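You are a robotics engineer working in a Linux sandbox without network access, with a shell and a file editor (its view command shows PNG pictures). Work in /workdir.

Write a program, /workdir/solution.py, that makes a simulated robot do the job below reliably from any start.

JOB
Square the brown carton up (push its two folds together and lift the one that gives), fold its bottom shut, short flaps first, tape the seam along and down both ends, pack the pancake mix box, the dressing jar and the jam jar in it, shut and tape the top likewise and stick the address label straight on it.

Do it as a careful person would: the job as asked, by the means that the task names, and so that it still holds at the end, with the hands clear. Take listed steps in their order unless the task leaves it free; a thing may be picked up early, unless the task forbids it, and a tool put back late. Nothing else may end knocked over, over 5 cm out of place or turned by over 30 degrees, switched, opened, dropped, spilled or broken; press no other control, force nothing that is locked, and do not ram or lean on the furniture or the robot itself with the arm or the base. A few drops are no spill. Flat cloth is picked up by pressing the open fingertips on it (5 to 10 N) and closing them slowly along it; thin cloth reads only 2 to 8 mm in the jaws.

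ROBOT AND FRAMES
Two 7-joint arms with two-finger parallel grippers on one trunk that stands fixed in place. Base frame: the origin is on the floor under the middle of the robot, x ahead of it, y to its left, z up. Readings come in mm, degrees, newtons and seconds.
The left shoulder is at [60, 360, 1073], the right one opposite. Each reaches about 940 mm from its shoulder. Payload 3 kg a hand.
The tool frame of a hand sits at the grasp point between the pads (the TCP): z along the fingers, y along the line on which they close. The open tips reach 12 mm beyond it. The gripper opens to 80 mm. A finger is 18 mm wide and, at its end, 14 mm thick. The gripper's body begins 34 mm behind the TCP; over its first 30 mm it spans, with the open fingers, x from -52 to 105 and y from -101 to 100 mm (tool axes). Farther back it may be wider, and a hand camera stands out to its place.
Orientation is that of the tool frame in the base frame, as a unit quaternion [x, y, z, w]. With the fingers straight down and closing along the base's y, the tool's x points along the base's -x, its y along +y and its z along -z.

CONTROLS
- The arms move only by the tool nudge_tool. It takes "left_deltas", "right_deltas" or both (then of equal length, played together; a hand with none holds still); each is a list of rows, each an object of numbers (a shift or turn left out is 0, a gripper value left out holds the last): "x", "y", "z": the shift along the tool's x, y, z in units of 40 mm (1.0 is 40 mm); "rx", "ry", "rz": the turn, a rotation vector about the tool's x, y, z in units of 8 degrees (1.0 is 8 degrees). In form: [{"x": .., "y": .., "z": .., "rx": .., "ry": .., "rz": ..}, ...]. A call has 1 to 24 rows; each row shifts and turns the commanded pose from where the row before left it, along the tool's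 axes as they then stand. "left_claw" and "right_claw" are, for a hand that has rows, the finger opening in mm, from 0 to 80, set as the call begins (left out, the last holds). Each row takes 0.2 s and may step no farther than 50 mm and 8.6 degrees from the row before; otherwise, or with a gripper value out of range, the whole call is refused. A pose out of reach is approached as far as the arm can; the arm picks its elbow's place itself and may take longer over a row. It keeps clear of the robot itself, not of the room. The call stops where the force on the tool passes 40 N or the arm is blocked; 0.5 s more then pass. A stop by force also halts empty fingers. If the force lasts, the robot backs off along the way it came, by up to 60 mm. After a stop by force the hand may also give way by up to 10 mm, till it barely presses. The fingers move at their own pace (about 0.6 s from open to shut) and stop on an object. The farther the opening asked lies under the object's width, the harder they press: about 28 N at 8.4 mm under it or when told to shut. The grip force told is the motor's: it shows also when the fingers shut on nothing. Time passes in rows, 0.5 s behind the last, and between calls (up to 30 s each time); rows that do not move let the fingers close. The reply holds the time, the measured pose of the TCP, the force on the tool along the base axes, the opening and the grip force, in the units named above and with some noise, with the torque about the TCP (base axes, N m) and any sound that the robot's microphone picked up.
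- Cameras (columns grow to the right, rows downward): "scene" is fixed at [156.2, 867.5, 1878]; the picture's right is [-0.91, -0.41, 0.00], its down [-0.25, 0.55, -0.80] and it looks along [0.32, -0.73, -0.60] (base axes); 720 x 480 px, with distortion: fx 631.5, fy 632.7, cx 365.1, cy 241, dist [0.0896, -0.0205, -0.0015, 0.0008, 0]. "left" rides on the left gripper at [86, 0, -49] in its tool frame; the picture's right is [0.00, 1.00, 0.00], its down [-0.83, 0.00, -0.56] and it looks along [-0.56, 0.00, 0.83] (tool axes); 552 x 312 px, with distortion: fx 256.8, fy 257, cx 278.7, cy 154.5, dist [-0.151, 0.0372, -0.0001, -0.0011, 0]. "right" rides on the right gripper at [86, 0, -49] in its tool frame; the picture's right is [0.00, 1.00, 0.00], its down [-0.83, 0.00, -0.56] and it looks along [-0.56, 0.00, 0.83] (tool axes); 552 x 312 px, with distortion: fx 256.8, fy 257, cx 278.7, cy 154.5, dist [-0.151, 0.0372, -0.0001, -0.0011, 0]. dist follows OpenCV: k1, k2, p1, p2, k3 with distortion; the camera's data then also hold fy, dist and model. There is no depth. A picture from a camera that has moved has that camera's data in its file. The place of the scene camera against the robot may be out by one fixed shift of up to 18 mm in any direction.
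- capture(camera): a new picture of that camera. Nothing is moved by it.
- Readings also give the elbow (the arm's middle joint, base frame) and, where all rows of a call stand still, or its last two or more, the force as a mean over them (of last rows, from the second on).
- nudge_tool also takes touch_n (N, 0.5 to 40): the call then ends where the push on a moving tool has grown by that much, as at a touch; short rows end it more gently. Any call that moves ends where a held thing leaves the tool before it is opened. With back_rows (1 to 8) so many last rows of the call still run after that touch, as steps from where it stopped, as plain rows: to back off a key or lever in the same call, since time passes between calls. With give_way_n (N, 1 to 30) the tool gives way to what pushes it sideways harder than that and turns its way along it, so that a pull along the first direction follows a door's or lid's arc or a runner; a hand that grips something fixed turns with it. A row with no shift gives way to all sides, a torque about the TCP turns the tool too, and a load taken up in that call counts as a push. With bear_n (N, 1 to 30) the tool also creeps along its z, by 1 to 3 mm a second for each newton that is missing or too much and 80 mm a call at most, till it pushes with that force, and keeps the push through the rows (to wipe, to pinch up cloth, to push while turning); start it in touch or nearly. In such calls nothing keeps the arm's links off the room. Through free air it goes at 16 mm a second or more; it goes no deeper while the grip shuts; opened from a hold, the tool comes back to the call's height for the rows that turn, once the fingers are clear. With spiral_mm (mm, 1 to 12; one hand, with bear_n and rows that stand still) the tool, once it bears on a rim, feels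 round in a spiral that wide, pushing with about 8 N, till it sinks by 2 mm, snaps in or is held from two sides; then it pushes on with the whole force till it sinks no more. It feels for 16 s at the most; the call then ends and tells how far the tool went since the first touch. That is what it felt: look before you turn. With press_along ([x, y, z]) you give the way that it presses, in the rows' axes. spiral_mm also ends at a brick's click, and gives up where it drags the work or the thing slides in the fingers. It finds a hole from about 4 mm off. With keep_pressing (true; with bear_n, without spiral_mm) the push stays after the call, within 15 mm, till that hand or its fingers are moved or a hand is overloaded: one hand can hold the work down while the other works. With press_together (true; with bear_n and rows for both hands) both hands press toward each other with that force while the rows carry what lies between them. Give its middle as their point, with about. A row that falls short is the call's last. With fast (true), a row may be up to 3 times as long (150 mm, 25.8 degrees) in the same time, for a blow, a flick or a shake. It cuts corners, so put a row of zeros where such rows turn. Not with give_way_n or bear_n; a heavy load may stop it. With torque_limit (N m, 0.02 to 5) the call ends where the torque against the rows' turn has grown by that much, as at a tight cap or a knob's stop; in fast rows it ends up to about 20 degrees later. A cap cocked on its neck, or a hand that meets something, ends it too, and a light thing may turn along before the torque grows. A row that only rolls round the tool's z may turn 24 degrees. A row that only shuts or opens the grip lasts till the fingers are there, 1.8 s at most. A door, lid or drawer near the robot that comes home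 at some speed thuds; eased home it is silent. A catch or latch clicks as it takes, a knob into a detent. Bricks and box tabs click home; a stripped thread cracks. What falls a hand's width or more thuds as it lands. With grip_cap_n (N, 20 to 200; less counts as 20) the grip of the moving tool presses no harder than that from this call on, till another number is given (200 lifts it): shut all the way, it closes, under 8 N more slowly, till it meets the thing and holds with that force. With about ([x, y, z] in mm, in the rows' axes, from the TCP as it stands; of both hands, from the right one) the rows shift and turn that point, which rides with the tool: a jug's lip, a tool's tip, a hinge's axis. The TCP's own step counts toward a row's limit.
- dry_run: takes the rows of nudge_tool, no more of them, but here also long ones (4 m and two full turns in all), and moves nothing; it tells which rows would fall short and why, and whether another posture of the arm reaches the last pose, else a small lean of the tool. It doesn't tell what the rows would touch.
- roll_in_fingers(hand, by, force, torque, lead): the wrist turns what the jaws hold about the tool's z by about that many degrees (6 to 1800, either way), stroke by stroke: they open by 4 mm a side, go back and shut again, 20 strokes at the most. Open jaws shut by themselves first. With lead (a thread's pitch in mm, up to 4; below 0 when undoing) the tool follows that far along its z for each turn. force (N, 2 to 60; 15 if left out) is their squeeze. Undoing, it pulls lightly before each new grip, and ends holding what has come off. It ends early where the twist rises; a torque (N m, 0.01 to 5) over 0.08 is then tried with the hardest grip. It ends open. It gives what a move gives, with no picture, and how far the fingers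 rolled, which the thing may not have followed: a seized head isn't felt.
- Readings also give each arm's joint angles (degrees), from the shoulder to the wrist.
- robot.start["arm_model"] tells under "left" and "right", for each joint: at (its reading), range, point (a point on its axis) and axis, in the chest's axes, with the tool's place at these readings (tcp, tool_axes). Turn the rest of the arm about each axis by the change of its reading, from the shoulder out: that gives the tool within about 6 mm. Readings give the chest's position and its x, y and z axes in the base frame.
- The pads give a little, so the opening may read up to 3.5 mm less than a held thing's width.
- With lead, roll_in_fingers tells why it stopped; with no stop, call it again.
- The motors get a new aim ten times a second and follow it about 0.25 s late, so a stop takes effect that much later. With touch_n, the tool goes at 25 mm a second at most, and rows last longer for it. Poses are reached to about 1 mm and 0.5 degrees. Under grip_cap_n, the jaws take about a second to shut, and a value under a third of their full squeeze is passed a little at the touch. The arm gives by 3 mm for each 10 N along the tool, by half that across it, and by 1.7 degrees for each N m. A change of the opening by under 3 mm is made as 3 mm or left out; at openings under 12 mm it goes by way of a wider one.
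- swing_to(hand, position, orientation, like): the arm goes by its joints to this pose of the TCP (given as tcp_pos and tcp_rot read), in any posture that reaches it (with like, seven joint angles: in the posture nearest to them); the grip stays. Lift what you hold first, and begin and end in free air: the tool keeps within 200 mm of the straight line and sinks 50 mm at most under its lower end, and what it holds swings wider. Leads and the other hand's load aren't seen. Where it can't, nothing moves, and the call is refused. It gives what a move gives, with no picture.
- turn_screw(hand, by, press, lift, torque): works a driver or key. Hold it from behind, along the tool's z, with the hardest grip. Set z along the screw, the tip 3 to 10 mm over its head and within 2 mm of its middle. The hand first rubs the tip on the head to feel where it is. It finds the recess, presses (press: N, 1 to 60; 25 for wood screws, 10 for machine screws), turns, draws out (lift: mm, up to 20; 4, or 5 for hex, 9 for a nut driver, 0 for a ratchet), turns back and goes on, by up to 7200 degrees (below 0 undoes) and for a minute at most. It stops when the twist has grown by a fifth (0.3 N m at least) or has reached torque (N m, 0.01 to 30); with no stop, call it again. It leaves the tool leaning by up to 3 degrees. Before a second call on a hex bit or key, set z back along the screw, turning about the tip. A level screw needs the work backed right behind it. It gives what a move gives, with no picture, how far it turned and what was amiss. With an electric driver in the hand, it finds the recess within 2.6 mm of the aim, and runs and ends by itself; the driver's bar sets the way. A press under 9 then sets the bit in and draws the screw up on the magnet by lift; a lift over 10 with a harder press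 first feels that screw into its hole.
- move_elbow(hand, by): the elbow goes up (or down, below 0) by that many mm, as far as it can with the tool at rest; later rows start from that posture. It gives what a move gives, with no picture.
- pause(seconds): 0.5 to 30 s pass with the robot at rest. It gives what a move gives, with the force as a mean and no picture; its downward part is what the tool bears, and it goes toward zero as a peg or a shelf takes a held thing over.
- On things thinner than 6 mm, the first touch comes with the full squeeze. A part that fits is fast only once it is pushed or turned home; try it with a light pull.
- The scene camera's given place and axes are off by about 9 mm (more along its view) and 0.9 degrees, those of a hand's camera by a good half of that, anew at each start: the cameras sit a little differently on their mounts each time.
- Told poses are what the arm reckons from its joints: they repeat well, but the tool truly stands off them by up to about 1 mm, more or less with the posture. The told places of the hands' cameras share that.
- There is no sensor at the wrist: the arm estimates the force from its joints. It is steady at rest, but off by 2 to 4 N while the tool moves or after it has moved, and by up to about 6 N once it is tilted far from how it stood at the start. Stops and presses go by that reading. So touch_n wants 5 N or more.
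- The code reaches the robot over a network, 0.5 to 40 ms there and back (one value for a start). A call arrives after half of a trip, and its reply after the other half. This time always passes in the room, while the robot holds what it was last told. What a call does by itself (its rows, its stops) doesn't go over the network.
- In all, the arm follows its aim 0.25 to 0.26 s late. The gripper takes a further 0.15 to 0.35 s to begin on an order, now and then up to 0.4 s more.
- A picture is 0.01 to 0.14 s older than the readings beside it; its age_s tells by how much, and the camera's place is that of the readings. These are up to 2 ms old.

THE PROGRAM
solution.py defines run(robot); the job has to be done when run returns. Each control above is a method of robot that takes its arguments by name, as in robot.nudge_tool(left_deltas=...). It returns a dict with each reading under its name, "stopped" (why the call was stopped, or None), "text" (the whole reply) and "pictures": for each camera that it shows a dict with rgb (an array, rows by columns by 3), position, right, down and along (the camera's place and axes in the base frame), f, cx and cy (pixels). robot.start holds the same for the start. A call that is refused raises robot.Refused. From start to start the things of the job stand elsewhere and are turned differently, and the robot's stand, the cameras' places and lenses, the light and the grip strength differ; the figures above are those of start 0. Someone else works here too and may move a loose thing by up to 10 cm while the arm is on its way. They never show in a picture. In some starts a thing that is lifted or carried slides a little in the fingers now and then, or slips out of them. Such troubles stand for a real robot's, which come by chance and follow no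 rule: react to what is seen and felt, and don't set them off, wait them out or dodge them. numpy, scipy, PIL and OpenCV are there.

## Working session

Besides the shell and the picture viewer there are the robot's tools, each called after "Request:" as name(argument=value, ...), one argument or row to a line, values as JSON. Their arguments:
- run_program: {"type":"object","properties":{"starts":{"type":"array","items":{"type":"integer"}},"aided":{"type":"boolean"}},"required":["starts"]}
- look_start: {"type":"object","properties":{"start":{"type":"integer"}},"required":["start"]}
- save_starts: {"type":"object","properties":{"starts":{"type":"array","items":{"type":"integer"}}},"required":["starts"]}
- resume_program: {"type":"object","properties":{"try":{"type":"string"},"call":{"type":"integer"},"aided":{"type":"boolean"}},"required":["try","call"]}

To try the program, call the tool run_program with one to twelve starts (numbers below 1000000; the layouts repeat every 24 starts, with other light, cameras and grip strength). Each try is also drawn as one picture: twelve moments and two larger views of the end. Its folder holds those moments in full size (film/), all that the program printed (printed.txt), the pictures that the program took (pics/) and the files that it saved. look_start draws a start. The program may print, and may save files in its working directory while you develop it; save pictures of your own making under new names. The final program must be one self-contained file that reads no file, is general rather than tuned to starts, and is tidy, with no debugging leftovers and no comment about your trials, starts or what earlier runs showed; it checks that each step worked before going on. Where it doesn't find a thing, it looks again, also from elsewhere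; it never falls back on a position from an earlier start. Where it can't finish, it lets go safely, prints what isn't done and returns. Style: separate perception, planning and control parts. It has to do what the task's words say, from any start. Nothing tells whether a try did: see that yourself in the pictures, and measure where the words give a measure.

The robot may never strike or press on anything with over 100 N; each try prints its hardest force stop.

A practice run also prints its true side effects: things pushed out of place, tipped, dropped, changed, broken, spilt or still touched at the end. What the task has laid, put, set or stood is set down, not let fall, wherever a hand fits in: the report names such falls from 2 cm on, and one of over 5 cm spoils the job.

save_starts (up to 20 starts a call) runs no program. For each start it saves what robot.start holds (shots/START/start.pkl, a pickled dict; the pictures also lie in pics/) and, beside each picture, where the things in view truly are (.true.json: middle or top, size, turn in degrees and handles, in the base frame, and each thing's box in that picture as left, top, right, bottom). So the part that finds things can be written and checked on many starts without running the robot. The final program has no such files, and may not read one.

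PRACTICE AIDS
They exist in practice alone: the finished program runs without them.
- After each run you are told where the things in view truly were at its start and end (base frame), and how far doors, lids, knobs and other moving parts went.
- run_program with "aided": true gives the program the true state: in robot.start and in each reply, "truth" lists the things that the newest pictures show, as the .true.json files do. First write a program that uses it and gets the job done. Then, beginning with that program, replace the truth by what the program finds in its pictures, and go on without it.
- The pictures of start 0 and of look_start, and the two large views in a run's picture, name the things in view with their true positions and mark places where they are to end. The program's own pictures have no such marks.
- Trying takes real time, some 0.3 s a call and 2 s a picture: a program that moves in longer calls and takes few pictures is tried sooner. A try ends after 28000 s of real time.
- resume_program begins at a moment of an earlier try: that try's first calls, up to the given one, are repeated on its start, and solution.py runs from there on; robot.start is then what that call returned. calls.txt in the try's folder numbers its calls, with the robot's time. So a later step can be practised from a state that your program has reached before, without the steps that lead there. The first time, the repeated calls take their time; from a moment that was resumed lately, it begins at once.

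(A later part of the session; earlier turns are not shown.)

```bash
cd /workdir; sed -n 1,330p src/60_job.py
```

```text
# =============================================================================================
# Control: the job
# =============================================================================================

TRIES = 3


def expect(condition, complaint):
    if not condition:
        raise Trouble(complaint)


def possible(action):
    try:
        action()
    except Trouble:
        return False
    return True


class Job:
    """The steps of the job.  Each looks first, does what is left to do, and checks what came of it."""

    def __init__(self, robot):
        self.body = Body(robot)
        self.room = Room()
        self.mover = Mover(self.body, self.room)
        self.planner = Planner(self.mover.arms, self.room)
        self.eyes = Eyes(self.room)
        self.taken = {}                 # for a hand: what it holds, and where that was taken from with which grasp
        self.holding = False            # whether the left hand holds the flaps shut
        self.gun_home = None
        self.poor_strips = 0            # strips of tape on the seam at hand that have not stuck everywhere
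        self.labelled = False

    def steps(self):
        return [('find the things', self.survey), ('square the carton up', self.square_up), ('stand it on its top', self.stand_up),
                ('shut and tape its bottom', self.close), ('put the tape gun aside', self.return_gun), ('turn the carton over', self.turn_over),
                ('open its top out', self.open_out), ('pack the goods', self.pack), ('raise the top flaps', self.gather),
                ('shut and tape its top', self.close), ('put the tape gun back', self.return_gun), ('stick the label on', self.label)]

    def attempt(self, step):
        """Tries a step till it works.  Returns None, or what stood against it."""
        for _ in range(TRIES):
            try:
                return step()
            except Trouble as trouble:
                complaint = str(trouble)
                note('trouble', trouble)
                self.let_go()
                if self.taken:
                    break
        return complaint

    # ---- looking

    def picture(self, hand='right'):
        """A picture, with the balls of the robot that may hide things in it."""
        picture, (middles, radii) = self.body.picture(hand), self.mover.other_arm(hand)
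        fingers = finger_balls(self.body.opening(hand))
        fingers[:, :3] = self.body.pose(hand).outer(fingers[:, :3])
        return dict(picture, hand=hand, hiding=np.vstack([np.column_stack([middles[0], radii]), fingers]))

    def views(self, target, distance, slant, azimuth=None):
        """Pictures of a target from one place after another."""
        self.park('left')
        azimuth = bearing(self.planner.out_from('right', target)) if azimuth is None else azimuth
        for aside, slanting, farther in OTHER_VIEWS:
            pose = viewpoint(target, azimuth + aside, slant + slanting, distance + farther)
            if possible(lambda: self.mover.reach('right', [pose], claw=80)):
                yield self.picture()

    def find(self, name):
        for picture in self.views(self.room.places[name].p + 50 * Z, 290, 28):
            if self.eyes.locate(name, picture):
                return self.room.places[name]
        raise Trouble('the %s is not to be seen' % name)

    def inspect(self, expected=None, *others):
        """Looks at the carton, which should be as expected, or else like one of the others.  A lying tube is looked into."""
        carton = self.room.carton = expected or self.room.carton
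        top = max(solid.corners()[:, 2].max() for solid in carton.solids())
        pictures = []
        for picture in (self.views(carton.pose.at(0, 0, 70), 350, 48, carton.floor().yaw) if carton.lies() and carton.skew > 10
                        else self.views(carton.pose.at_height(top - 30).p, 330, 20)):
            pictures = pictures[-1:] + [picture]
            if self.eyes.inspect(pictures, others):
                return self.room.carton
        raise Trouble('the carton is not to be seen')

    def approach(self, name, plan, claw):
        """Takes a hand to the start of the path that plan makes for a thing, till the thing is seen to be still there.

        Returns the hand, its path, and how the thing lies off from where the path was made for."""
        places = self.room.places
        self.find(name)
        for _ in range(4):
            (hand, path), before = plan(), places[name]
            self.park(OTHER[hand])
            self.mover.reach(hand, path, (name, CARTON) if self.room.carton.holds(path[-1]) else (name,), claw)
            if self.eyes.locate(name, self.picture(hand)) and places[name].distance_to(before) < 16 and places[name].angle_to(before) < 10:
                places[name] = places[name] if hand == 'right' else before
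                return hand, path, places[name] @ before.inverse()
            self.find(name)
        raise Trouble('the %s does not stay where it was seen' % name)

    def survey(self):
        """Looks round till all things are found, then from all sides to learn how the camera sits."""
        pictures = []
        self.park('left')

        def look(*where):
            if possible(lambda: self.mover.reach('right', [viewpoint(*where)])):
                pictures.append(self.picture())
        for count, (ahead, aside, azimuth) in enumerate(SURVEY_VIEWS, 1):
            look((self.room.places.get(TABLE) or BEFORE_ROBOT).at(ahead, aside, 0), azimuth, 35, 480)
            if count >= 3 and self.eyes.survey(pictures):
                break
        else:
            raise Trouble('not all things are to be seen')
        for azimuth, slant, distance in CALIBRATING_VIEWS:
            look(self.room.carton.pose.p, azimuth, slant, distance)
        self.eyes.calibrate(pictures)

    # ---- getting clear

    def park(self, hand):
        if self.body.aim[hand].distance_to(PARKS[hand]) > 60 and not (hand == 'left' and self.holding):
            expect(self.mover.park(hand), 'the %s hand finds no way back' % hand)

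    def take(self, hand, name, grasp, width, claw):
        """Comes down on a thing, grips it and lifts it a little."""
        body = self.body
        body.go(hand, grasp.raised(35), step=20)
        expect(not body.go(hand, grasp, step=5, touch_n=10), 'the fingers met something beside the %s' % name)
        expect(abs(body.grip(hand, claw) - width) < 5, 'the %s is not in the fingers' % name)
        self.taken[hand] = name, self.room.places.pop(name), grasp, width
        self.mover.loads[hand] = load_balls(name, self.taken[hand][1].inverse() @ grasp)
        body.go(hand, grasp.raised(14), step=5)

    def release(self, hand, height):
        """Opens a hand; what it held is taken to be under it, at this height."""
        name, place, grasp, width = self.taken.pop(hand)
        place = self.body.pose(hand) @ grasp.inverse() @ place
        self.room.places[name] = Pose.upright(place.p, place.yaw).at_height(height)
        self.mover.loads[hand] = NO_LOAD
        self.body.grip(hand, max(width + 14, 50))

    def set_down(self, hand, pose):
        name, place, grasp, _ = self.taken[hand]
        self.body.go(hand, pose.at_height(min(self.body.aim[hand].p[2], pose.p[2] + 30)), step=20)
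        expect(self.body.go(hand, pose.raised(-9), step=2, touch_n=8), 'there is nothing under the %s' % name)
        self.release(hand, (pose @ grasp.inverse() @ place).p[2])

    def put_back(self, hand):
        _, place, grasp, width = self.taken[hand]
        if abs(self.body.opening(hand) - width) < 8:
            if self.body.aim[hand].distance_to(grasp) > 20:
                self.mover.reach(hand, [grasp.raised(100), grasp], step=25)
            self.set_down(hand, grasp)
        else:
            self.release(hand, place.p[2])
        self.body.go(hand, self.body.aim[hand].raised(90), step=20)

    def let_go(self):
        """Puts back what the hands hold and takes them clear."""
        body = self.body
        self.holding = False
        body.rest()
        for hand in ('right', 'left'):
            pose = body.aim[hand]
            if hand not in self.taken and pose.p[2] < PARKS[hand].p[2] - 30:
                possible(lambda: body.go(hand, pose.backed(30).raised(15), pose.backed(30).raised(90), claw=max(30, body.opening(hand)), step=10))
            elif hand in self.taken and pose.distance_to(self.taken[hand][2]) > 20:
                possible(lambda: body.go(hand, pose.at_height(min(pose.p[2] + 130, max(pose.p[2], PARKS[hand].p[2]))), step=10))
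        for hand in sorted(HANDS, key=lambda hand: hand in self.taken):
            if hand not in self.taken or possible(lambda: self.put_back(hand)):
                possible(lambda: self.park(hand))

    # ---- the goods

    def loose_goods(self):
        return [name for name in GOODS if not self.room.carton.holds(self.room.places[name])]

    def carry(self, name, plan):
        """Takes a good and sets it down at the end of the path that plan makes.  If it slips, it is taken again."""
        body, width = self.body, PANCAKE_SIZE[1] if name == PANCAKE else 2 * JAR_RADIUS
        for _ in range(TRIES):
            hand, path, change = self.approach(name, plan, 76)
            try:
                self.take(hand, name, change @ path[1], width, width - 12)
                body.go(hand, *path[2:-1], step=25, swivel=6)
                expect(abs(body.opening(hand) - width) < 5, 'the %s has slipped out of the fingers' % name)
                self.set_down(hand, path[-1])
            except Trouble as trouble:
                note('trouble', trouble)
                self.let_go()
                if name in self.room.places and not self.room.carton.holds(self.find(name)):
                    continue
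                return
            body.go(hand, body.aim[hand].at_height(max(pose.p[2] for pose in path)), step=25)
            return
        raise Trouble('the %s cannot be carried' % name)

    def shift(self, wanted, plan, space):
        """Shifts one of the wanted goods as plan says, or else one that is in the hands' way."""
        planner, places = self.planner, self.room.places
        others = sorted(set(self.loose_goods()) - {wanted[0]}, key=lambda name: places[name].distance_to(places[wanted[0]]))
        choices = [(name, functools.partial(plan, name)) for name in wanted]
        choices += [(name, functools.partial(planner.freeing, name, wanted[0], space)) for name in others]
        for name, choice in choices:
            if possible(choice):
                return self.carry(name, choice)
        raise Trouble('the %s cannot be shifted' % wanted[0])

    def clear(self, space):
        """Sets aside the goods that stand in the working space."""
        planner, places = self.planner, self.room.places
        for _ in range(8):
            wanted = [name for name in self.loose_goods() if planner.in_way(name, places[name], space)]
            if not wanted:
                return
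            self.shift(sorted(wanted, key=lambda name: -places[name].p[1]), lambda name: planner.clearing(name, space), space)
        raise Trouble('the goods do not get out of the way')

    def pack(self):
        planner = self.planner
        for name in self.loose_goods():
            self.inspect()
            for _ in range(4):
                if not possible(lambda: planner.packing(name)):
                    self.shift([name], lambda name: planner.fetching(name, NO_LOAD), NO_LOAD)
            self.carry(name, lambda: planner.packing(name))
            expect(self.room.carton.holds(self.find(name)), 'the %s is not in the carton' % name)

    # ---- the carton

    def make_room(self):
        """Slides the flat carton to where both hands get at its folds, and clears the table round it."""
        body, planner = self.body, self.planner
        for _ in range(4):
            floor = self.room.carton.floor()
            goal = floor if planner.fold_room(floor) >= 4 else planner.fold_start()
            self.clear(planner.working_space(goal))
            if goal is not floor:
                path = riding(flat_press(floor, 3), [floor, floor.toward(goal, 1.05)])
                self.mover.reach('right', [path[0].raised(60)] + path, (CARTON,), 80)
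                body.go('right', path[0].raised(8), step=15)
                body.go('right', path[0], step=2)
                body.go('right', path[1], step=5, swivel=1)
                body.go('right', path[1].raised(60))
            if self.inspect(Carton.lying(goal, 2)).floor().distance_to(floor) < 5 and goal is floor:
                return
        raise Trouble('the flat carton does not slide')

    def lift_fold(self):
        """Both hands push the folds together and raise the right one, till the walls stand square."""
        body, carton, goal = self.body, self.room.carton, self.planner.fold_goal()
        approach, lift = fold_approach(carton.floor(), carton.skew), fold_lift(carton.floor(), goal, carton.skew)
        after = {'left': fold_release(goal), 'right': fold_arc(goal, 90, 133)}
        for hand in ('right', 'left'):
            self.mover.reach(hand, approach[hand] + lift[hand] + after[hand], (CARTON,), 30)
        self.room.carton = carton.sheared(45)
        body.move({hand: path[1:2] for hand, path in approach.items()}, step=20)
        body.move({hand: path[2:] for hand, path in approach.items()}, step=4)
        body.move({hand: path[:1] for hand, path in lift.items()}, step=2)
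        expect(carton.skew > 10 or all(body.force(hand) @ goal.y * SIDES[hand] > 5 for hand in HANDS), 'the fingers have missed the folds')
        body.move(lift, step=5, swivel=2)
        self.room.carton = Carton.lying(goal, 90)
        expect(body.force('right')[2] > 4, 'the fold has not come up')
        body.go('left', *after['left'][:2], step=3)
        body.go('left', *after['left'][2:])

    def square_up(self):
        """The creases are bent well past square, since they spring back."""
        body = self.body
        if self.room.carton.skew > 10:
            self.inspect()
        if self.room.carton.skew < 10:
            self.make_room()
        if self.room.carton.skew < 75:
            self.lift_fold()
        else:
            touch = fold_arc(self.room.carton.floor(), self.room.carton.skew, 133)
            self.mover.reach('right', [touch[0].raised(60)] + touch, (CARTON,), 30)
            body.go('right', touch[0].raised(10), step=10)
        floor = self.room.carton.floor()
        body.go('right', *fold_arc(floor, self.room.carton.skew, 133), step=4)
        body.rest(6)
        back = fold_arc(floor, 130, 92)
        body.go('right', *back, step=5)
        body.go('right', back[-1].moved(30 * Z - 8 * floor.y))
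        expect(abs(self.inspect(Carton.lying(floor, 90)).skew - 90) < 7, 'the carton is not square')

    def stand_up(self):
        body, carton = self.body, self.room.carton
        if carton.stands():
            self.inspect()
            return
        poses = standing_up(carton, self.planner.site())
        paths = ([pinch.moved(carton.pose.z * 45)] + riding(pinch, [carton.pose] + poses)
                 for pinch in (flap_pinch(carton, aside, camera) for aside in (20, 40, 60) for camera in (1, -1)))
        path = self.planner.best(paths, CARTON, hand='left')
        self.park('right')
        self.mover.reach('left', path, (CARTON,), 30)
        body.go('left', path[1], step=8)
        expect(1 < body.grip('left', 0) < 7, 'the flap is not in the fingers')
        body.go('left', *path[2:-1], step=15, swivel=4)
        body.go('left', path[-1], step=2)
        expect(body.opening('left') > 1, 'the carton has slipped out of the fingers')
        self.room.carton = carton.changed(pose=poses[-1].raised(1.5))
        body.grip('left', 30)
        body.go('left', path[-1].raised(60))
        self.inspect()

    def press_along(self, hand, above, path, step=5):
        """Comes down on the first pose of a path and follows it."""
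        self.body.go(hand, *above, step=10)
        self.body.go(hand, path[0], step=2)
        self.body.go(hand, *path[1:], step=step)

    def ride_flap(self, above, path):
        self.mover.reach('right', above + path, (CARTON,), 0)
        self.press_along('right', above, path)

    def centre(self):
        """Slides the standing carton to its site, if it has wandered off and has a flap up to take it by."""
        body = self.body
        for _ in range(3):
            carton = self.room.carton
```

```bash
cd /workdir; sed -n 330,620p src/60_job.py; cat dev/harness.py
```

```text
            carton = self.room.carton
            goal = self.planner.site().at_height(carton.pose.p[2])
            if np.all(np.abs(goal.inner(carton.pose.p)) < (10, 18, 1)) and goal.angle_to(carton.pose) < 3.5 or abs(carton.upper[RIGHT]) > 25:
                return
            path = self.planner.best((flap_slide(carton, goal, camera) for camera in (1, -1)), CARTON)
            self.mover.reach('right', path, (CARTON,), 30)
            body.go('right', path[1], step=8)
            expect(1 < body.grip('right', 0) < 7, 'the flap is not in the fingers')
            body.go('right', *path[2:], step=5, swivel=2)
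            body.grip('right', 30)
            body.go('right', path[-1].backed(50))
            self.inspect(carton.changed(pose=goal))

    def fold_short_flaps(self):
        for wall in (FAR, NEAR):
            if self.room.carton.upper[wall] < 35:
                above, fold, leaving = short_folding(self.room.carton, wall)
                self.ride_flap(above, fold)
                self.body.go('right', *leaving, step=8)
                expect(self.inspect(self.room.carton.with_flap(wall, 55)).upper[wall] > 35, 'a short flap has not folded')

    def fold_left_flap(self):
        """The right hand holds the short flaps down till the left flap lies over them."""
        body, mover, carton = self.body, self.mover, self.room.carton
        (hold, _), first = short_hold(carton, 90), carton.upper[LEFT]
        if first < 35:
            mover.reach('right', [hold.raised(90), hold], (CARTON,), 80)
            body.go('right', hold.raised(65))
            for pose, opening in (short_hold(carton, angle) for angle in (54, 60, 66, 73, 81, 90)):
                body.go('right', pose, claw=opening, step=4)
            self.room.carton = carton.with_flap(FAR, 90).with_flap(NEAR, 90)
        fold, rest = long_folding(carton, 'left', first, max(45, first)), long_folding(carton, 'left', max(45, first), 85)
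        above = [fold[0].raised(20).moved(carton.pose.y * 60), fold[0].raised(20), fold[0].raised(9)]
        mover.reach('left', above + fold, (CARTON,), 0, later=rest + [seam_press(carton), side_press(carton)])
        self.press_along('left', above[1:], fold)
        if first < 35:
            body.go('right', hold.backed(25), step=5)
            body.go('right', hold.backed(150))
        body.go('left', *rest, step=5)
        self.room.carton = self.room.carton.with_flap(LEFT, 85)

    def fold_long_flaps(self):
        """The flaps shut together, so that neither comes down on the other's fingertips.  The left hand ends astride the seam."""
        self.fold_left_flap()
        body, carton = self.body, self.room.carton
        fold, together = long_folding(carton, 'right', carton.upper[RIGHT], 55), {hand: long_folding(carton, hand, 55, 90) for hand in HANDS}
        above = [fold[0].raised(40), fold[0].raised(9)]
        self.mover.reach('right', above + fold + together['right'], (CARTON,), 0)
        self.press_along('right', above, fold)
        body.go('left', *long_folding(carton, 'left', 85, 55), step=5)
        body.move(together, step=5)
        body.go('left', seam_press(carton), claw=30, step=3, swivel=4)
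        body.go('right', together['right'][-1].raised(12), step=4)
        body.go('right', together['right'][-1].backed(110))
        self.holding = True
        expect(self.inspect(carton.changed(upper=SHUT)).upper == SHUT, 'the flaps are not shut')

    def hold_seam(self):
        press = seam_press(self.room.carton)
        self.park('right')
        self.mover.reach('left', [press.raised(70), press], (CARTON,), 30, later=[side_press(self.room.carton)])
        self.press_along('left', [press.raised(18)], [press] * 2)
        self.holding = True

    def close(self):
        self.stage_gun()
        carton = self.room.carton
        if self.inspect(carton, carton.changed(upper=SPRUNG)).upper == SHUT:
            self.hold_seam()
        else:
            self.centre()
            self.fold_short_flaps()
            self.centre()
            self.fold_long_flaps()
        self.tape()

    def tip(self):
        """Both hands squeeze the carton between its long walls and give it a quarter turn."""
        body, carton, site = self.body, self.room.carton, self.planner.site()
        down, inward, turning, outward, up = parts = quarter_turn(carton, site)
        self.mover.reach_both({hand: [pose for paths in parts for pose in paths[hand]] for hand in HANDS}, (CARTON,), {'left': 0, 'right': 80})
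        body.move(down, step=20)
        body.move(inward, step=2)
        expect((body.force('left') - body.force('right')) @ carton.pose.y > 14, 'the fingers have missed the walls')
        body.move(turning, step=7, swivel=3)
        body.move(outward, step=3)
        body.move(up)
        self.inspect(tipped(carton, site), carton)

    def turn_over(self):
        carton = self.room.carton
        self.inspect(carton, *([] if carton.lower == SHUT else [tipped(carton, self.planner.site())]))
        for _ in range(4):
            if self.room.carton.lower != SHUT:
                self.clear(self.planner.working_space())
                self.tip()
        expect(self.room.carton.lower == SHUT, 'the carton does not turn over')

    def push_flaps(self, above, pairs):
        """Both hands come down beside two opposite flaps and push them at once, so that the carton stays put."""
        paths = by_hand(pairs)
        self.mover.reach_both({hand: [path[0].raised(above)] + path for hand, path in paths.items()}, (CARTON,),
                              dict.fromkeys(HANDS, 50))
        self.body.move(paths, step=8)
        self.body.move({hand: [path[-1].raised(above)] for hand, path in paths.items()})

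    def open_out(self):
        """Sets the goods ready, then bends the long flaps far out to let the hand in."""
        planner = self.planner
        self.centre()
        space = planner.working_space()
        for name in GOODS * 2:
            place, fetch = self.room.places[name], functools.partial(planner.fetching, space=space)
            if not planner.takeable(name, place, 6) or not planner.packable(name, place, 4) and possible(lambda: fetch(name)):
                self.shift([name], fetch, space)
        self.clear(space)
        carton = self.inspect()
        self.push_flaps(50, [long_spread(carton, angle) for angle in np.r_[span(14, -135, 10), -135, -135, span(-120, -30, 15)]])
        carton = self.inspect(carton.with_flap(LEFT, -68).with_flap(RIGHT, -68))
        expect(max(carton.upper[LEFT], carton.upper[RIGHT]) < -55, 'the long flaps are not open wide')

    def gather(self):
        carton = self.inspect()
        first = min(carton.upper[LEFT], carton.upper[RIGHT]) - 12
        pairs = [long_gather(carton, angle) for angle in np.r_[span(first, 18, 10), span(8, -22, 10)]]
        beside = {hand: pose.moved(carton.pose.y * SIDES[hand] * 22) for hand, pose in pairs[0].items()}
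        self.push_flaps(70, [beside] + pairs)
        carton = self.inspect(carton.with_flap(LEFT, -6).with_flap(RIGHT, -6))
        expect(min(carton.upper[LEFT], carton.upper[RIGHT]) > -18, 'the long flaps have not come up')

    # ---- taping

    def slide_gun(self, plan):
        _, path, change = self.approach(GUN, lambda: self.planner.gun_dragging(plan()), 44)
        start = self.room.places[GUN]
        self.gun_home = self.gun_home or start
        self.press_along('right', [change @ path[1]], [change @ path[2]] + path[3:-1], step=4)
        self.room.places[GUN] = path[-2] @ (change @ path[2]).inverse() @ start
        self.body.go('right', path[-1], step=15)

    def stage_gun(self):
        """Slides the gun to where its handle can be taken."""
        for _ in range(5):
            if self.planner.grip_room(self.find(GUN)) >= 0:
                return
            self.slide_gun(self.planner.gun_fetching)
        raise Trouble('the tape gun does not come within reach')

    def take_gun(self):
        places = self.room.places
        self.stage_gun()
        self.approach(GUN, lambda: ('right', [(places[GUN] @ GUN_HOLD).raised(by) for by in (90, 0, 110)]), 50)
        self.gun_home, grip = self.gun_home or places[GUN], places[GUN] @ GUN_HOLD
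        self.take('right', GUN, grip, HANDLE_WIDTH, 0)
        self.body.go('right', grip.raised(100), step=20)

    def return_gun(self):
        places = self.room.places
        for _ in range(5):
            if self.find(GUN).distance_to(self.gun_home) < 20 and places[GUN].angle_to(self.gun_home) < 12:
                return
            self.slide_gun(lambda: self.planner.gun_slide(self.gun_home) or between(places[GUN], self.gun_home))
        raise Trouble('the tape gun does not go back to its place')

    def roll_tape(self, far, top, near):
        """Runs the roller over the carton.  Returns how often tape was heard to rip off the roll on each stretch."""
        body, carton, rips = self.body, self.room.carton, []
        ahead, aside = carton.pose.x, side_press(carton)
        body.sounds.clear()
        self.press_along('right', [far[0].moved(ahead * 20), far[0].moved(ahead * 12)], far, step=3)
        rips.append(body.sounds.count('rip'))
        snap(self, 'far')
        body.go('right', *top[:5], step=4)
        body.go('left', body.aim['left'].raised(19), step=5)
        body.go('left', body.aim['left'].moved(carton.pose.y * 40 + Z * 30), aside.raised(39), claw=40)
        self.press_along('left', [aside.raised(18)], [aside] * 2)
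        body.go('right', *top[5:], step=5, swivel=2)
        rips.append(body.sounds.count('rip') - sum(rips))
        snap(self, 'top')
        body.go('right', *near, step=3, swivel=3)
        return rips + [body.sounds.count('rip') - sum(rips)]

    def cut_tape(self, cut):
        body, box = self.body, self.room.carton.pose
        body.go('right', *cut, step=6, swivel=3)
        for ahead in range(8, 26, 2):
            if 'snap' not in body.sounds:
                body.go('right', cut[-1].moved(box.x * ahead), step=2)
        note('cut', ahead)
        body.go('right', cut[-1].moved(-box.x * 25), step=5)
        body.go('right', cut[-1].moved(-box.x * 25 - box.y * 170).at_height(1080), step=20)
        expect('snap' in body.sounds, 'the tape is not cut')

    def tape(self):
        """Lays one strip.  After a strip that has not stuck everywhere, the next is pressed on harder."""
        body, lid = self.body, self.room.carton.lid()
        self.take_gun()
        far, top, near, cut = taping(lid)
        start = far[0].moved(lid.x * 20)
        self.mover.reach('right', [start.raised(100), start] + far + top[:5], (CARTON,), step=25, later=top[5:] + near + cut)
        sunk = self.eyes.gun_sinking(self.picture())
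        note('sunk', sunk)
        expect(abs(body.opening('right') - HANDLE_WIDTH) < 5 and sunk < 16, 'the tape gun has slipped in the fingers')
        *tracks, cut = taping(lid, max(0, sunk - 1), 2.5 * self.poor_strips)
        rips = self.roll_tape(*tracks)
        note('rips', rips)
        snap(self, 'near')
        self.cut_tape(cut)
        body.go('left', body.aim['left'].moved(lid.y * 30 + Z * 60))
        self.holding = False
        self.park('left')
        self.put_back('right')
        self.poor_strips = 0 if rips[0] >= 3 and rips[2] >= 2 and sum(rips) >= 16 else self.poor_strips + 1
        expect(not self.poor_strips and self.inspect().upper == SHUT, 'the tape has not stuck all along the seam and down both ends')

    # ---- labelling

    def label_path(self):
        """The peeling path, with the camera on a side that also suits the laying."""
        feeder, lid = self.room.places[FEEDER], self.room.carton.lid()
        arm, solids = self.mover.arms['right'], self.room.solids(FEEDER, CARTON)
        camera = max((-1, 1), key=lambda camera: min(arm.best_rating(path, solids, finger_balls(0))
                                                     for path in (label_peeling(feeder, camera), label_laying(lid, camera))))
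        return 'right', label_peeling(feeder, camera)

    def find_label(self):
        """Where the label lies on the lid, in the lid's frame; or None."""
        lid = self.inspect().lid()
        for picture in itertools.islice(self.views(lid.p, 260, 15), 3):
            place = self.eyes.seek_label(picture)
            if place:
                return lid.inverse() @ place
        return None

    def lay_label(self):
        body, lid = self.body, self.room.carton.lid()
        _, peel, change = self.approach(FEEDER, self.label_path, 50)
        path = label_laying(lid, np.sign(peel[0].x @ self.room.places[FEEDER].y))
        body.go('right', change @ peel[1], step=5)
        body.grip('right', 0)
        body.go('right', *(change @ pose for pose in peel[2:]), step=5)
        self.mover.loads['right'] = LABEL_BALLS
        try:
            self.mover.reach('right', path, (CARTON, *GOODS), step=15)
        finally:
            self.mover.loads['right'] = NO_LOAD
        snap(self, 'over')
        body.go('right', *path[1:], step=4)
        body.go('right', path[-1].raised(4), claw=12)
        body.rest(1)
        body.go('right', path[-1].raised(4).backed(40), step=3)
        body.go('right', path[-1].raised(70).backed(40))

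    def press_label(self):
        lid, stops = self.room.carton.lid(), span(48, -48, 16)
        self.mover.reach('right', [label_dab(lid, stops[0], -50), label_dab(lid, stops[-1], 0)], (CARTON,), 24)
        for along in stops:
            self.press_along('right', [label_dab(lid, along, -8)], [label_dab(lid, along, depth) for depth in (5, 5, -8)])
        self.body.go('right', label_dab(lid, stops[-1], -80))

    def label(self):
        self.inspect()
        if not self.labelled:
            self.lay_label()
            self.labelled = True
        self.press_label()
        place = self.find_label()
        note('label', place and (place.p, place.yaw))
        self.labelled = place is not None
        expect(self.labelled, 'the label is not on the carton')
        expect(abs(wrap(place.yaw, 180)) < 10, 'the label is askew')


def run(robot):
    job = Job(robot)
    steps = job.steps()
    for done, (_, step) in enumerate(steps):
        complaint = job.attempt(step)
        if complaint:
            print('Stopped because %s.  Not done: %s.' % (complaint, '; '.join(task for task, _ in steps[done:])))
            return
    job.let_go()

import time, json, pickle, traceback
np.set_printoptions(precision=1, suppress=True, linewidth=200)
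_print = print
def print(*a):
    with open('log.txt', 'a') as f: _print(*a, file=f)
    if a and str(a[0]) in ('FAIL', 'DONE'): _print(*a)
TRUE_NAMES = {GUN: 'red tape gun', LABEL: 'address label'}
pk = lambda P: P and (P.p, P.R)
def packed_room(room):
    c = room.carton
    return dict(places={k: pk(v) for k, v in room.places.items()}, centred=1, carton=c and dict(pose=pk(c.pose), upper=c.upper, lower=c.lower, skew=c.skew))
class Logger(Eyes):
    def attach(s, job):
        s.job, s.T, s.n, s.tally, s.calls = job, {}, 0, '', 0; b = job.body; ask = b.ask
        def asked(control, **k):
            rep = ask(control, **k); s.calls += 1
            if rep.get('pictures'): s.T = {t['name']: t for t in rep.get('truth', [])}
            if rep['stopped'] and 'touch_n' not in k: print('    stopped', str(rep['stopped'])[:90], 'call', s.calls, *[(h[0], b.pose(h).p, b.force(h), b.opening(h), b.joints(h)[0].round()) for h in HANDS if h + '_deltas' in k or k.get('hand') == h])
            if 'short' in rep['text']: print('    SHORT', [l[:200] for l in rep['text'].split('\n') if 'short' in l], rep.get('left_joint angles'), rep.get('right_joint angles'))
            if 'thud' in rep['text']: print('    THUD t%.0f' % rep['clock'])
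            elif any(l.startswith('heard') and 'rip' not in l for l in rep['text'].split('\n')): print('    heard t%.0f' % rep['clock'], [l[:100] for l in rep['text'].split('\n') if l.startswith('heard')])
            return rep
        b.ask = asked
    def report(s, name, thing, views, shown, agreeing): s.tally += ' %s %d/%d' % (name[:4], agreeing.sum(), np.sum(shown))
    def keep(s, kind, name, views, prior):
        s.n += 1; j = s.job
        vs = [{**{k: v for k, v in view.items() if k != 'rgb'}, 'png': cv2.imencode('.png', view['rgb'])[1]} for view in views]
        pickle.dump(dict(kind=kind, name=name, views=vs, prior=prior, after=packed_room(s.room), truth=s.T, mount=pk(s.mounts['right']), home=pk(j.gun_home), holding=j.holding,
                         tool=pk(j.body.pose('right')), q={h: j.body.joints(h) for h in HANDS}, w={h: j.body.opening(h) for h in HANDS}, opening=j.body.opening('right'), clock=j.body.reading['clock']), open('look%03d.pkl' % s.n, 'wb'))
        out = '  %3d t%.0f' % (s.n, j.body.reading['clock']); return out
    def off(s, name):
        t, P = s.T.get(TRUE_NAMES.get(name, name)), s.room.places.get(name)
        if not t or not P: return ''
        return 'err(%.1f %.1f %.1f)%s' % (*(P.p[:2] - t['centre'][:2]), 0 if 'jar' in name else wrap(P.yaw - t['yaw'], 90), ' TILT %s' % t['tilt'] if t['tilt'] else '')
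    def carton_off(s):
        c = s.room.carton; F = [t for n, t in s.T.items() if n.endswith('flap') and 'pivot' in t]; W = [t for n, t in s.T.items() if n.endswith('wall')]
        if not F: return ''
        keys = [(k, e) for k in range(4) for e in (1, -1)]; H = np.array([c.flap(k, end=e).p for k, e in keys]); idx = [np.linalg.norm(H - t['pivot'], axis=1).argmin() for t in F]
        d = np.mean([H[i] - t['pivot'] for t, i in zip(F, idx)], axis=0); up = {keys[i][0]: t['now'] for t, i in zip(F, idx) if keys[i][1] > 0}
        return 'err%s true %s%s' % (d, ' '.join('%.0f' % up[k] if k in up else '-' for k in range(4)) if c.stands() else '', ' skew %.1f' % (180 - W[0]['now'] if 'back' in W[0]['name'] else W[0]['now']) if W else '')
    def survey(s, views):
        s.tally = ''; prior = packed_room(s.room); ok = Eyes.survey(s, views)
        print(s.keep('survey', None, views, prior) if not ok else ' ', 'survey', len(views), ok, s.tally); return ok
    def calibrate(s, views):
        s.tally = ''; prior = packed_room(s.room); Eyes.calibrate(s, views); m = s.mounts['right']
        print(s.keep('calibrate', None, views, prior), len(views), s.tally, 'mount', m.p, np.degrees(to_rotvec(m.R)), *['%s %s %.0f' % (n[:4], P.p[:2], P.yaw) for n, P in s.room.places.items()])
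    def moved(s, prior, but):
        return ' '.join('GLANCE %s %s' % (n, P.p[:2] - prior['places'][n][0][:2]) for n, P in s.room.places.items() if n != but and np.abs(P.p - prior['places'][n][0]).max() > 1)
    def locate(s, name, view, *a):
        s.tally = ''; prior = packed_room(s.room); ok = Eyes.locate(s, name, view, *a); P = s.room.places[name]; by = np.linalg.norm(P.p - prior['places'][name][0])
        print(s.keep('locate', name, [view], prior), view['hand'][0], '' if ok else 'MISS', s.tally, P.p[:2], round(P.yaw), s.off(name), 'BY %.0f' % by if by > 8 else '', s.moved(prior, name)); return ok
    def seek_label(s, view):
        s.tally = ''; P = Eyes.seek_label(s, view); t = s.T.get('address label'); lid = s.room.carton.lid()
        print(s.keep('label', LABEL, [view], packed_room(s.room)), s.tally, t and (lid.inner(t['centre']), wrap(t['yaw'] - lid.yaw, 90), t['tilt'])); return P
    def inspect(s, views, *a):
        s.tally = ''; prior = packed_room(s.room); ok = Eyes.inspect(s, views, *a); c = s.room.carton; P = c.floor() if c.lies() else c.pose if c.stands() else pivot(c, 0); by = np.linalg.norm(c.pose.p - prior['carton']['pose'][0])
        print(s.keep('inspect', None, views, prior), '' if ok else 'MISS', s.tally, P.p[:2], '%.1f' % P.yaw, np.round(c.upper).astype(int) if c.stands() else '', '%.1f' % c.skew, s.carton_off(), 'BY %.0f' % by if by > 8 else '', s.moved(prior, None)); return ok
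JOBS = []
def dev_job(robot, resume=None):
    job = Job(robot); JOBS.append(job); job.eyes = Logger(job.room); job.eyes.attach(job); b = job.body
    if resume:
        b.rest(); b.aim = {h: b.pose(h) for h in HANDS}; d = resume['after']; c = d['carton']
        job.room.places.update({n: Pose(*P) for n, P in d['places'].items()}); job.room.carton = Carton(Pose(*c['pose']), c['upper'], c['lower'], c['skew'])
        job.eyes.mounts['right'] = Pose(*resume['mount']); job.gun_home = resume['home'] and Pose(*resume['home']); job.holding = resume['holding']
    return job
def st(job, tag=''):
    b = job.body; print(tag, 't%.0f' % b.reading['clock'], *[f"{h[0].upper()} {b.pose(h).p} F{b.force(h)} w{b.opening(h)}" for h in HANDS])
def chk(job, tag=''):
    b = job.body; F = [b.force(h) for h in HANDS]; b.picture('scene'); print('   ', tag, job.eyes.carton_off(), *F)
def snap(job, tag):
    b = job.body; F = [b.force(h) for h in HANDS]; view = job.picture(); e = job.eyes; t = e.T.get('red tape gun' if 'right' in job.taken else 'address label')
    print(e.keep('snap', tag, [view], None), tag, *F, b.opening('right'), 'rips %d snaps %d' % (b.sounds.count('rip'), b.sounds.count('snap')), t and (b.pose('right').inner(t['centre']), t['tilt']))
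def note(tag, e):
    if tag != 'trouble': return print('  NOTE', tag, e)
    J = JOBS[-1]; print(J.eyes.keep('trouble', str(e), [], None), 'state', *[J.body.joints(h)[0].round() for h in HANDS])
    print('  TROUBLE', e, [(f.name, f.lineno) for f in traceback.extract_tb(e.__traceback__)[1:] if f.name not in ('go', 'move', 'expect')])
def steps(job, first=0, last=99):
    for k, (task, step) in list(enumerate(job.steps()))[first:last + 1]:
        print('==', k, step.__name__, round(job.body.reading['clock']), 'call', job.eyes.calls)
        try: complaint = job.attempt(step)
        except Exception as e: complaint = traceback.format_exc()
        if complaint: print('FAIL', complaint); st(job); job.body.picture('scene'); return
    if last > 90: job.let_go(); print('DONE', round(job.body.reading['clock']))
```

```bash
cd /workdir; grep -E "TROUBLE|FAIL|DONE|stopped|THUD|GLANCE|SHORT|NOTE" runs/078*/log.txt | sed 's/runs\/078_start//; s/\/log.txt//' | cut -c1-190 | head -120
```

```text
0:  TROUBLE the fingers met something beside the pancake mix box [('take', 1899)]
0:  NOTE sunk 1.6300033450130706
0:  NOTE rips [4, 11, 3]
0:  NOTE cut 24
0:    stopped stopped in row 3 (right hand): the held thing left the tool; the commanded pose is now the
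0:  TROUBLE stopped in row 3 (right hand): the held thing left the tool; the commanded pose is now the measured one [('take', 1903)]
0:  TROUBLE the tape gun is not to be seen [('close', 2159), ('stage_gun', 2239), ('slide_gun', 2227), ('approach', 1860), ('find', 1841)]
0:    SHORT ['right hand out of reach, approached as far as the arm can: row 3 (row 3: the arm is stretched; short by 10.0 mm and 0.0 degrees)'] [33.2, -35.6, -10.4, 147.7, -6.9, 67.0, 27.4]
0:  TROUBLE the tape gun is not to be seen [('close', 2159), ('stage_gun', 2237), ('find', 1841)]
0:    SHORT ['right hand out of reach, approached as far as the arm can: row 3 (row 3: the arm is stretched; short by 9.0 mm and 0.0 degrees)'] [33.2, -35.6, -10.4, 147.7, -6.9, 67.0, 27.4] 
0:  TROUBLE the tape gun is not to be seen [('close', 2159), ('stage_gun', 2237), ('find', 1841)]
0:    SHORT ['right hand out of reach, approached as far as the arm can: row 3 (row 3: the arm is stretched; short by 10.0 mm and 0.0 degrees)'] [33.2, -35.6, -10.4, 147.7, -6.9, 67.0, 27.4]
0:FAIL the tape gun is not to be seen
1:  NOTE sunk 7.4880558478853985
1:  NOTE rips [4, 6, 3]
1:  NOTE cut 24
1:  TROUBLE the tape has not stuck all along the seam and down both ends [('close', 2168), ('tape', 2307)]
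1:  NOTE sunk 2.3940265873080975
1:  NOTE rips [4, 11, 2]
1:  NOTE cut 24
1:  TROUBLE there is nothing under the pancake mix box [('set_down', 1916)]
1:  TROUBLE the left hand fell short [('close', 2167), ('fold_long_flaps', 2145)]
1:  NOTE sunk 3.454182284406471
1:  NOTE rips [5, 11, 4]
1:  NOTE cut 24
1:  TROUBLE the tape has not stuck all along the seam and down both ends [('close', 2168), ('tape', 2307)]
1:  TROUBLE the right hand finds no way there [('close', 2168), ('tape', 2293), ('reach', 1726)]
1:FAIL the right hand finds no way there
10:    stopped stopped in row 7 (right hand): the force on the tool passed its limit at 40 N (the reading
10:  TROUBLE stopped in row 7 (right hand): the force on the tool passed its limit at 40 N (the readings are from after the stop); the commanded pose is now the measured one [('close', 2159)
10:  NOTE sunk 3.325816774187917
10:  NOTE rips [3, 11, 2]
10:  NOTE cut 24
10:    stopped stopped in row 9 (right hand): the held thing left the tool; the commanded pose is now the
10:  TROUBLE stopped in row 9 (right hand): the held thing left the tool; the commanded pose is now the measured one []
10:    stopped stopped in row 1 (right hand): the held thing left the tool; the commanded pose is now the
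10:    stopped stopped in row 16 (right hand): the force on the tool passed its limit at 40 N (the readin
10:  TROUBLE stopped in row 16 (right hand): the force on the tool passed its limit at 40 N (the readings are from after the stop); the commanded pose is now the measured one [('close', 2159
10:  NOTE sunk 2.192875597717329
10:  NOTE rips [5, 11, 2]
10:  NOTE cut 24
10:  NOTE label (array([  9. , -33.3,   0. ]), 0.07648662545377505)
10:DONE 1708
12:  TROUBLE not all things are to be seen [('survey', 1884)]
12:  TROUBLE not all things are to be seen [('survey', 1884)]
12:  TROUBLE not all things are to be seen [('survey', 1884)]
12:FAIL not all things are to be seen
15:  NOTE sunk 5.334181376871507
15:  NOTE rips [4, 11, 2]
15:  NOTE cut 24
15:  TROUBLE the tape gun does not go back to its place [('return_gun', 2256)]
15:   45 t823   cart 128/167 leaf 32/33 [ 662.1 -215.3] 1.0  87.2 err[ 0.8 -1.1  0. ] true  skew 87.9  GLANCE leaflet [34.4  3.1]
15:    stopped stopped in row 2 (right hand): the force on the tool passed its limit at 40 N (the reading
15:  TROUBLE stopped in row 2 (right hand): the force on the tool passed its limit at 40 N (the readings are from after the stop); the commanded pose is now the measured one [('close', 2159)
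15:   81 t1258   cart 236/283 jam  14/20 [ 648.9 -219. ] 0.6 [ -9   1 -10   0] 92.8 err[ 1.2 -3.5 -0.2] true -10 0 -8 0 skew 87.9  GLANCE jam jar [50.6 18.5]
15:    SHORT ['left hand out of reach, approached as far as the arm can: row 5 (row 5: the arm would meet the other arm; short by 10.0 mm and 0.0 degrees)'] [38.4, 29.9, 12.0, 97.8, 137.1, -
15:  TROUBLE the left hand fell short [('close', 2167), ('fold_long_flaps', 2137), ('fold_left_flap', 2128), ('press_along', 2082)]
15:  NOTE sunk 0.7258958969699503
15:  NOTE rips [5, 11, 3]
15:  NOTE cut 24
15:  NOTE label (array([  5.5, -37.2,   0. ]), 0.03658893909904096)
15:DONE 1784
18:  TROUBLE the tape gun is not to be seen [('close', 2159), ('stage_gun', 2237), ('find', 1841)]
18:  TROUBLE the tape gun is not to be seen [('close', 2159), ('stage_gun', 2237), ('find', 1841)]
18:  TROUBLE the tape gun is not to be seen [('close', 2159), ('stage_gun', 2237), ('find', 1841)]
18:FAIL the tape gun is not to be seen
2:  NOTE sunk 5.347098280256637
2:  NOTE rips [3, 11, 2]
2:  NOTE cut 24
2:    stopped stopped in row 3 (right hand): the held thing left the tool; the commanded pose is now the
2:  TROUBLE stopped in row 3 (right hand): the held thing left the tool; the commanded pose is now the measured one [('take', 1903)]
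2:  NOTE sunk 5.823929309759428
2:  NOTE rips [4, 11, 2]
2:  NOTE cut 24
2:  TROUBLE the robot refused: the controller broke the call off; the robot may have moved [('label', 2359), ('press_label', 2349), ('reach', 1723), ('travel', 1748), ('asked', 2392), ('ask'
2:  TROUBLE the carton is not to be seen [('label', 2355), ('inspect', 1853)]
20:   16 t413   cart 95/100 leaf 25/27 [ 643.4 -204.3] -1.9 [90 90 90 90] 87.4 err[-1.6  1.5  0. ] true 90 90 90 90 skew 88.1 BY 9 GLANCE leaflet [127.  -16.5]
20:  NOTE sunk 0.9251740532984662
20:  NOTE rips [4, 10, 2]
20:  NOTE cut 24
20:   24 t567   cart 204/389 leaf 29/35 [ 645.2 -205.4] -0.9 [90 90 90 90] 87.4 err[ 0.2  1.3 -0.4] true 90 90 90 90 skew 88.1  GLANCE leaflet [ 3.  26.4]
20:   31 t679   cart 143/187 leaf 18/28 [ 659.9 -213.8] 1.2  87.4 err[-1.1  1.6  0. ] true  skew 88.1  GLANCE leaflet [-36.3 -21.2]
20:   32 t720   cart 222/295 leaf 15/26 [ 648.9 -215.5] 0.4 [ 1  1  0 -1] 92.6 err[ 0.4  1.1 -0.2] true 0 0 1 0 skew 88.1  GLANCE leaflet [27.  -7.9]
20:    stopped stopped in row 3 (right hand): the held thing left the tool; the commanded pose is now the
20:  TROUBLE stopped in row 3 (right hand): the held thing left the tool; the commanded pose is now the measured one [('take', 1903)]
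20:  TROUBLE the right hand cannot reach there [('close', 2159), ('stage_gun', 2239), ('slide_gun', 2227), ('approach', 1862), ('<lambda>', 2227), ('gun_dragging', 1594), ('best', 1373)]
20:  TROUBLE the right hand cannot reach there [('close', 2159), ('stage_gun', 2239), ('slide_gun', 2227), ('approach', 1862), ('<lambda>', 2227), ('gun_dragging', 1594), ('best', 1373)]
20:  TROUBLE the right hand cannot reach there [('close', 2159), ('stage_gun', 2239), ('slide_gun', 2227), ('approach', 1862), ('<lambda>', 2227), ('gun_dragging', 1594), ('best', 1373)]
20:FAIL the right hand cannot reach there
3:    SHORT ['right hand out of reach, approached as far as the arm can: row 4 (row 4: the arm is stretched; short by 6.0 mm and 0.0 degrees)'] [100.0, 61.2, -60.9, 91.2, 34.1, 33.0, 40.2] [
3:  TROUBLE the right hand fell short [('close', 2168), ('tape', 2290), ('take_gun', 2247), ('take', 1899)]
3:    SHORT ['right hand out of reach, approached as far as the arm can: row 6 (row 6: the arm is stretched; short by 6.0 mm and 0.0 degrees)'] [99.6, 54.0, -56.1, 97.9, 25.2, 26.7, 42.1] [-
3:  NOTE sunk 11.422745440017614
3:  NOTE rips [4, 0, 3]
3:  NOTE cut 24
3:  TROUBLE the tape has not stuck all along the seam and down both ends [('close', 2168), ('tape', 2307)]
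3:    SHORT ['right hand out of reach, approached as far as the arm can: row 12 (row 12: the arm is stretched; short by 10.0 mm and 0.0 degrees)'] [-9.1, -38.4, 26.1, 146.6, 16.8, 69.8, 6.2]
3:  TROUBLE the tape gun is not to be seen [('close', 2159), ('stage_gun', 2237), ('find', 1841)]
3:    SHORT ['right hand out of reach, approached as far as the arm can: row 3 (row 3: the arm is stretched; short by 10.0 mm and 0.0 degrees)'] [-9.1, -38.4, 26.1, 146.6, 16.8, 69.8, 6.2] [
3:FAIL the tape gun is not to be seen
5:  TROUBLE the right hand cannot reach there [('close', 2159), ('stage_gun', 2239), ('slide_gun', 2227), ('approach', 1862), ('<lambda>', 2227), ('gun_dragging', 1594), ('best', 1373)]
5:  TROUBLE the right hand cannot reach there [('close', 2159), ('stage_gun', 2239), ('slide_gun', 2227), ('approach', 1862), ('<lambda>', 2227), ('gun_dragging', 1594), ('best', 1373)]
5:  TROUBLE the right hand cannot reach there [('close', 2159), ('stage_gun', 2239), ('slide_gun', 2227), ('approach', 1862), ('<lambda>', 2227), ('gun_dragging', 1594), ('best', 1373)]
5:FAIL the right hand cannot reach there
7:  TROUBLE the dressing jar is not in the fingers [('take', 1900)]
7:  NOTE sunk 5.530769051713905
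7:  NOTE rips [4, 11, 2]
7:  NOTE cut 24
7:   57 t1029   cart 215/302 leaf 15/30 [ 650.8 -214.7] 0.1 [-10  -1 -10   1] 92.8 err[ 2.8  0.5 -0.2] true -8 -0 -9 0 skew 87.7  GLANCE leaflet [101.5 -17.7]
7:  TROUBLE the left hand finds no way there [('close', 2167), ('fold_long_flaps', 2137), ('fold_left_flap', 2127), ('reach', 1726)]
7:  TROUBLE the left hand finds no way there [('close', 2167), ('fold_long_flaps', 2137), ('fold_left_flap', 2127), ('reach', 1726)]
7:   70 t1274   cart 478/560 leaf 33/36 [ 650.  -213.4] 0.2 [-9 56 -9 54] 92.8 err[ 2.1  1.8 -0.2] true -8 55 -9 54 skew 87.7  GLANCE leaflet [-101.    18.2]
7:  TROUBLE the left hand finds no way there [('close', 2167), ('fold_long_flaps', 2137), ('fold_left_flap', 2127), ('reach', 1726)]
7:FAIL the left hand finds no way there
9:  NOTE sunk 7.500882823596969
9:  NOTE rips [3, 11, 2]
9:  NOTE cut 24
9:  TROUBLE the right hand finds no way there [('close', 2168), ('tape', 2305), ('put_back', 1923), ('reach', 1726)]
9:FAIL the right hand finds no way there
```

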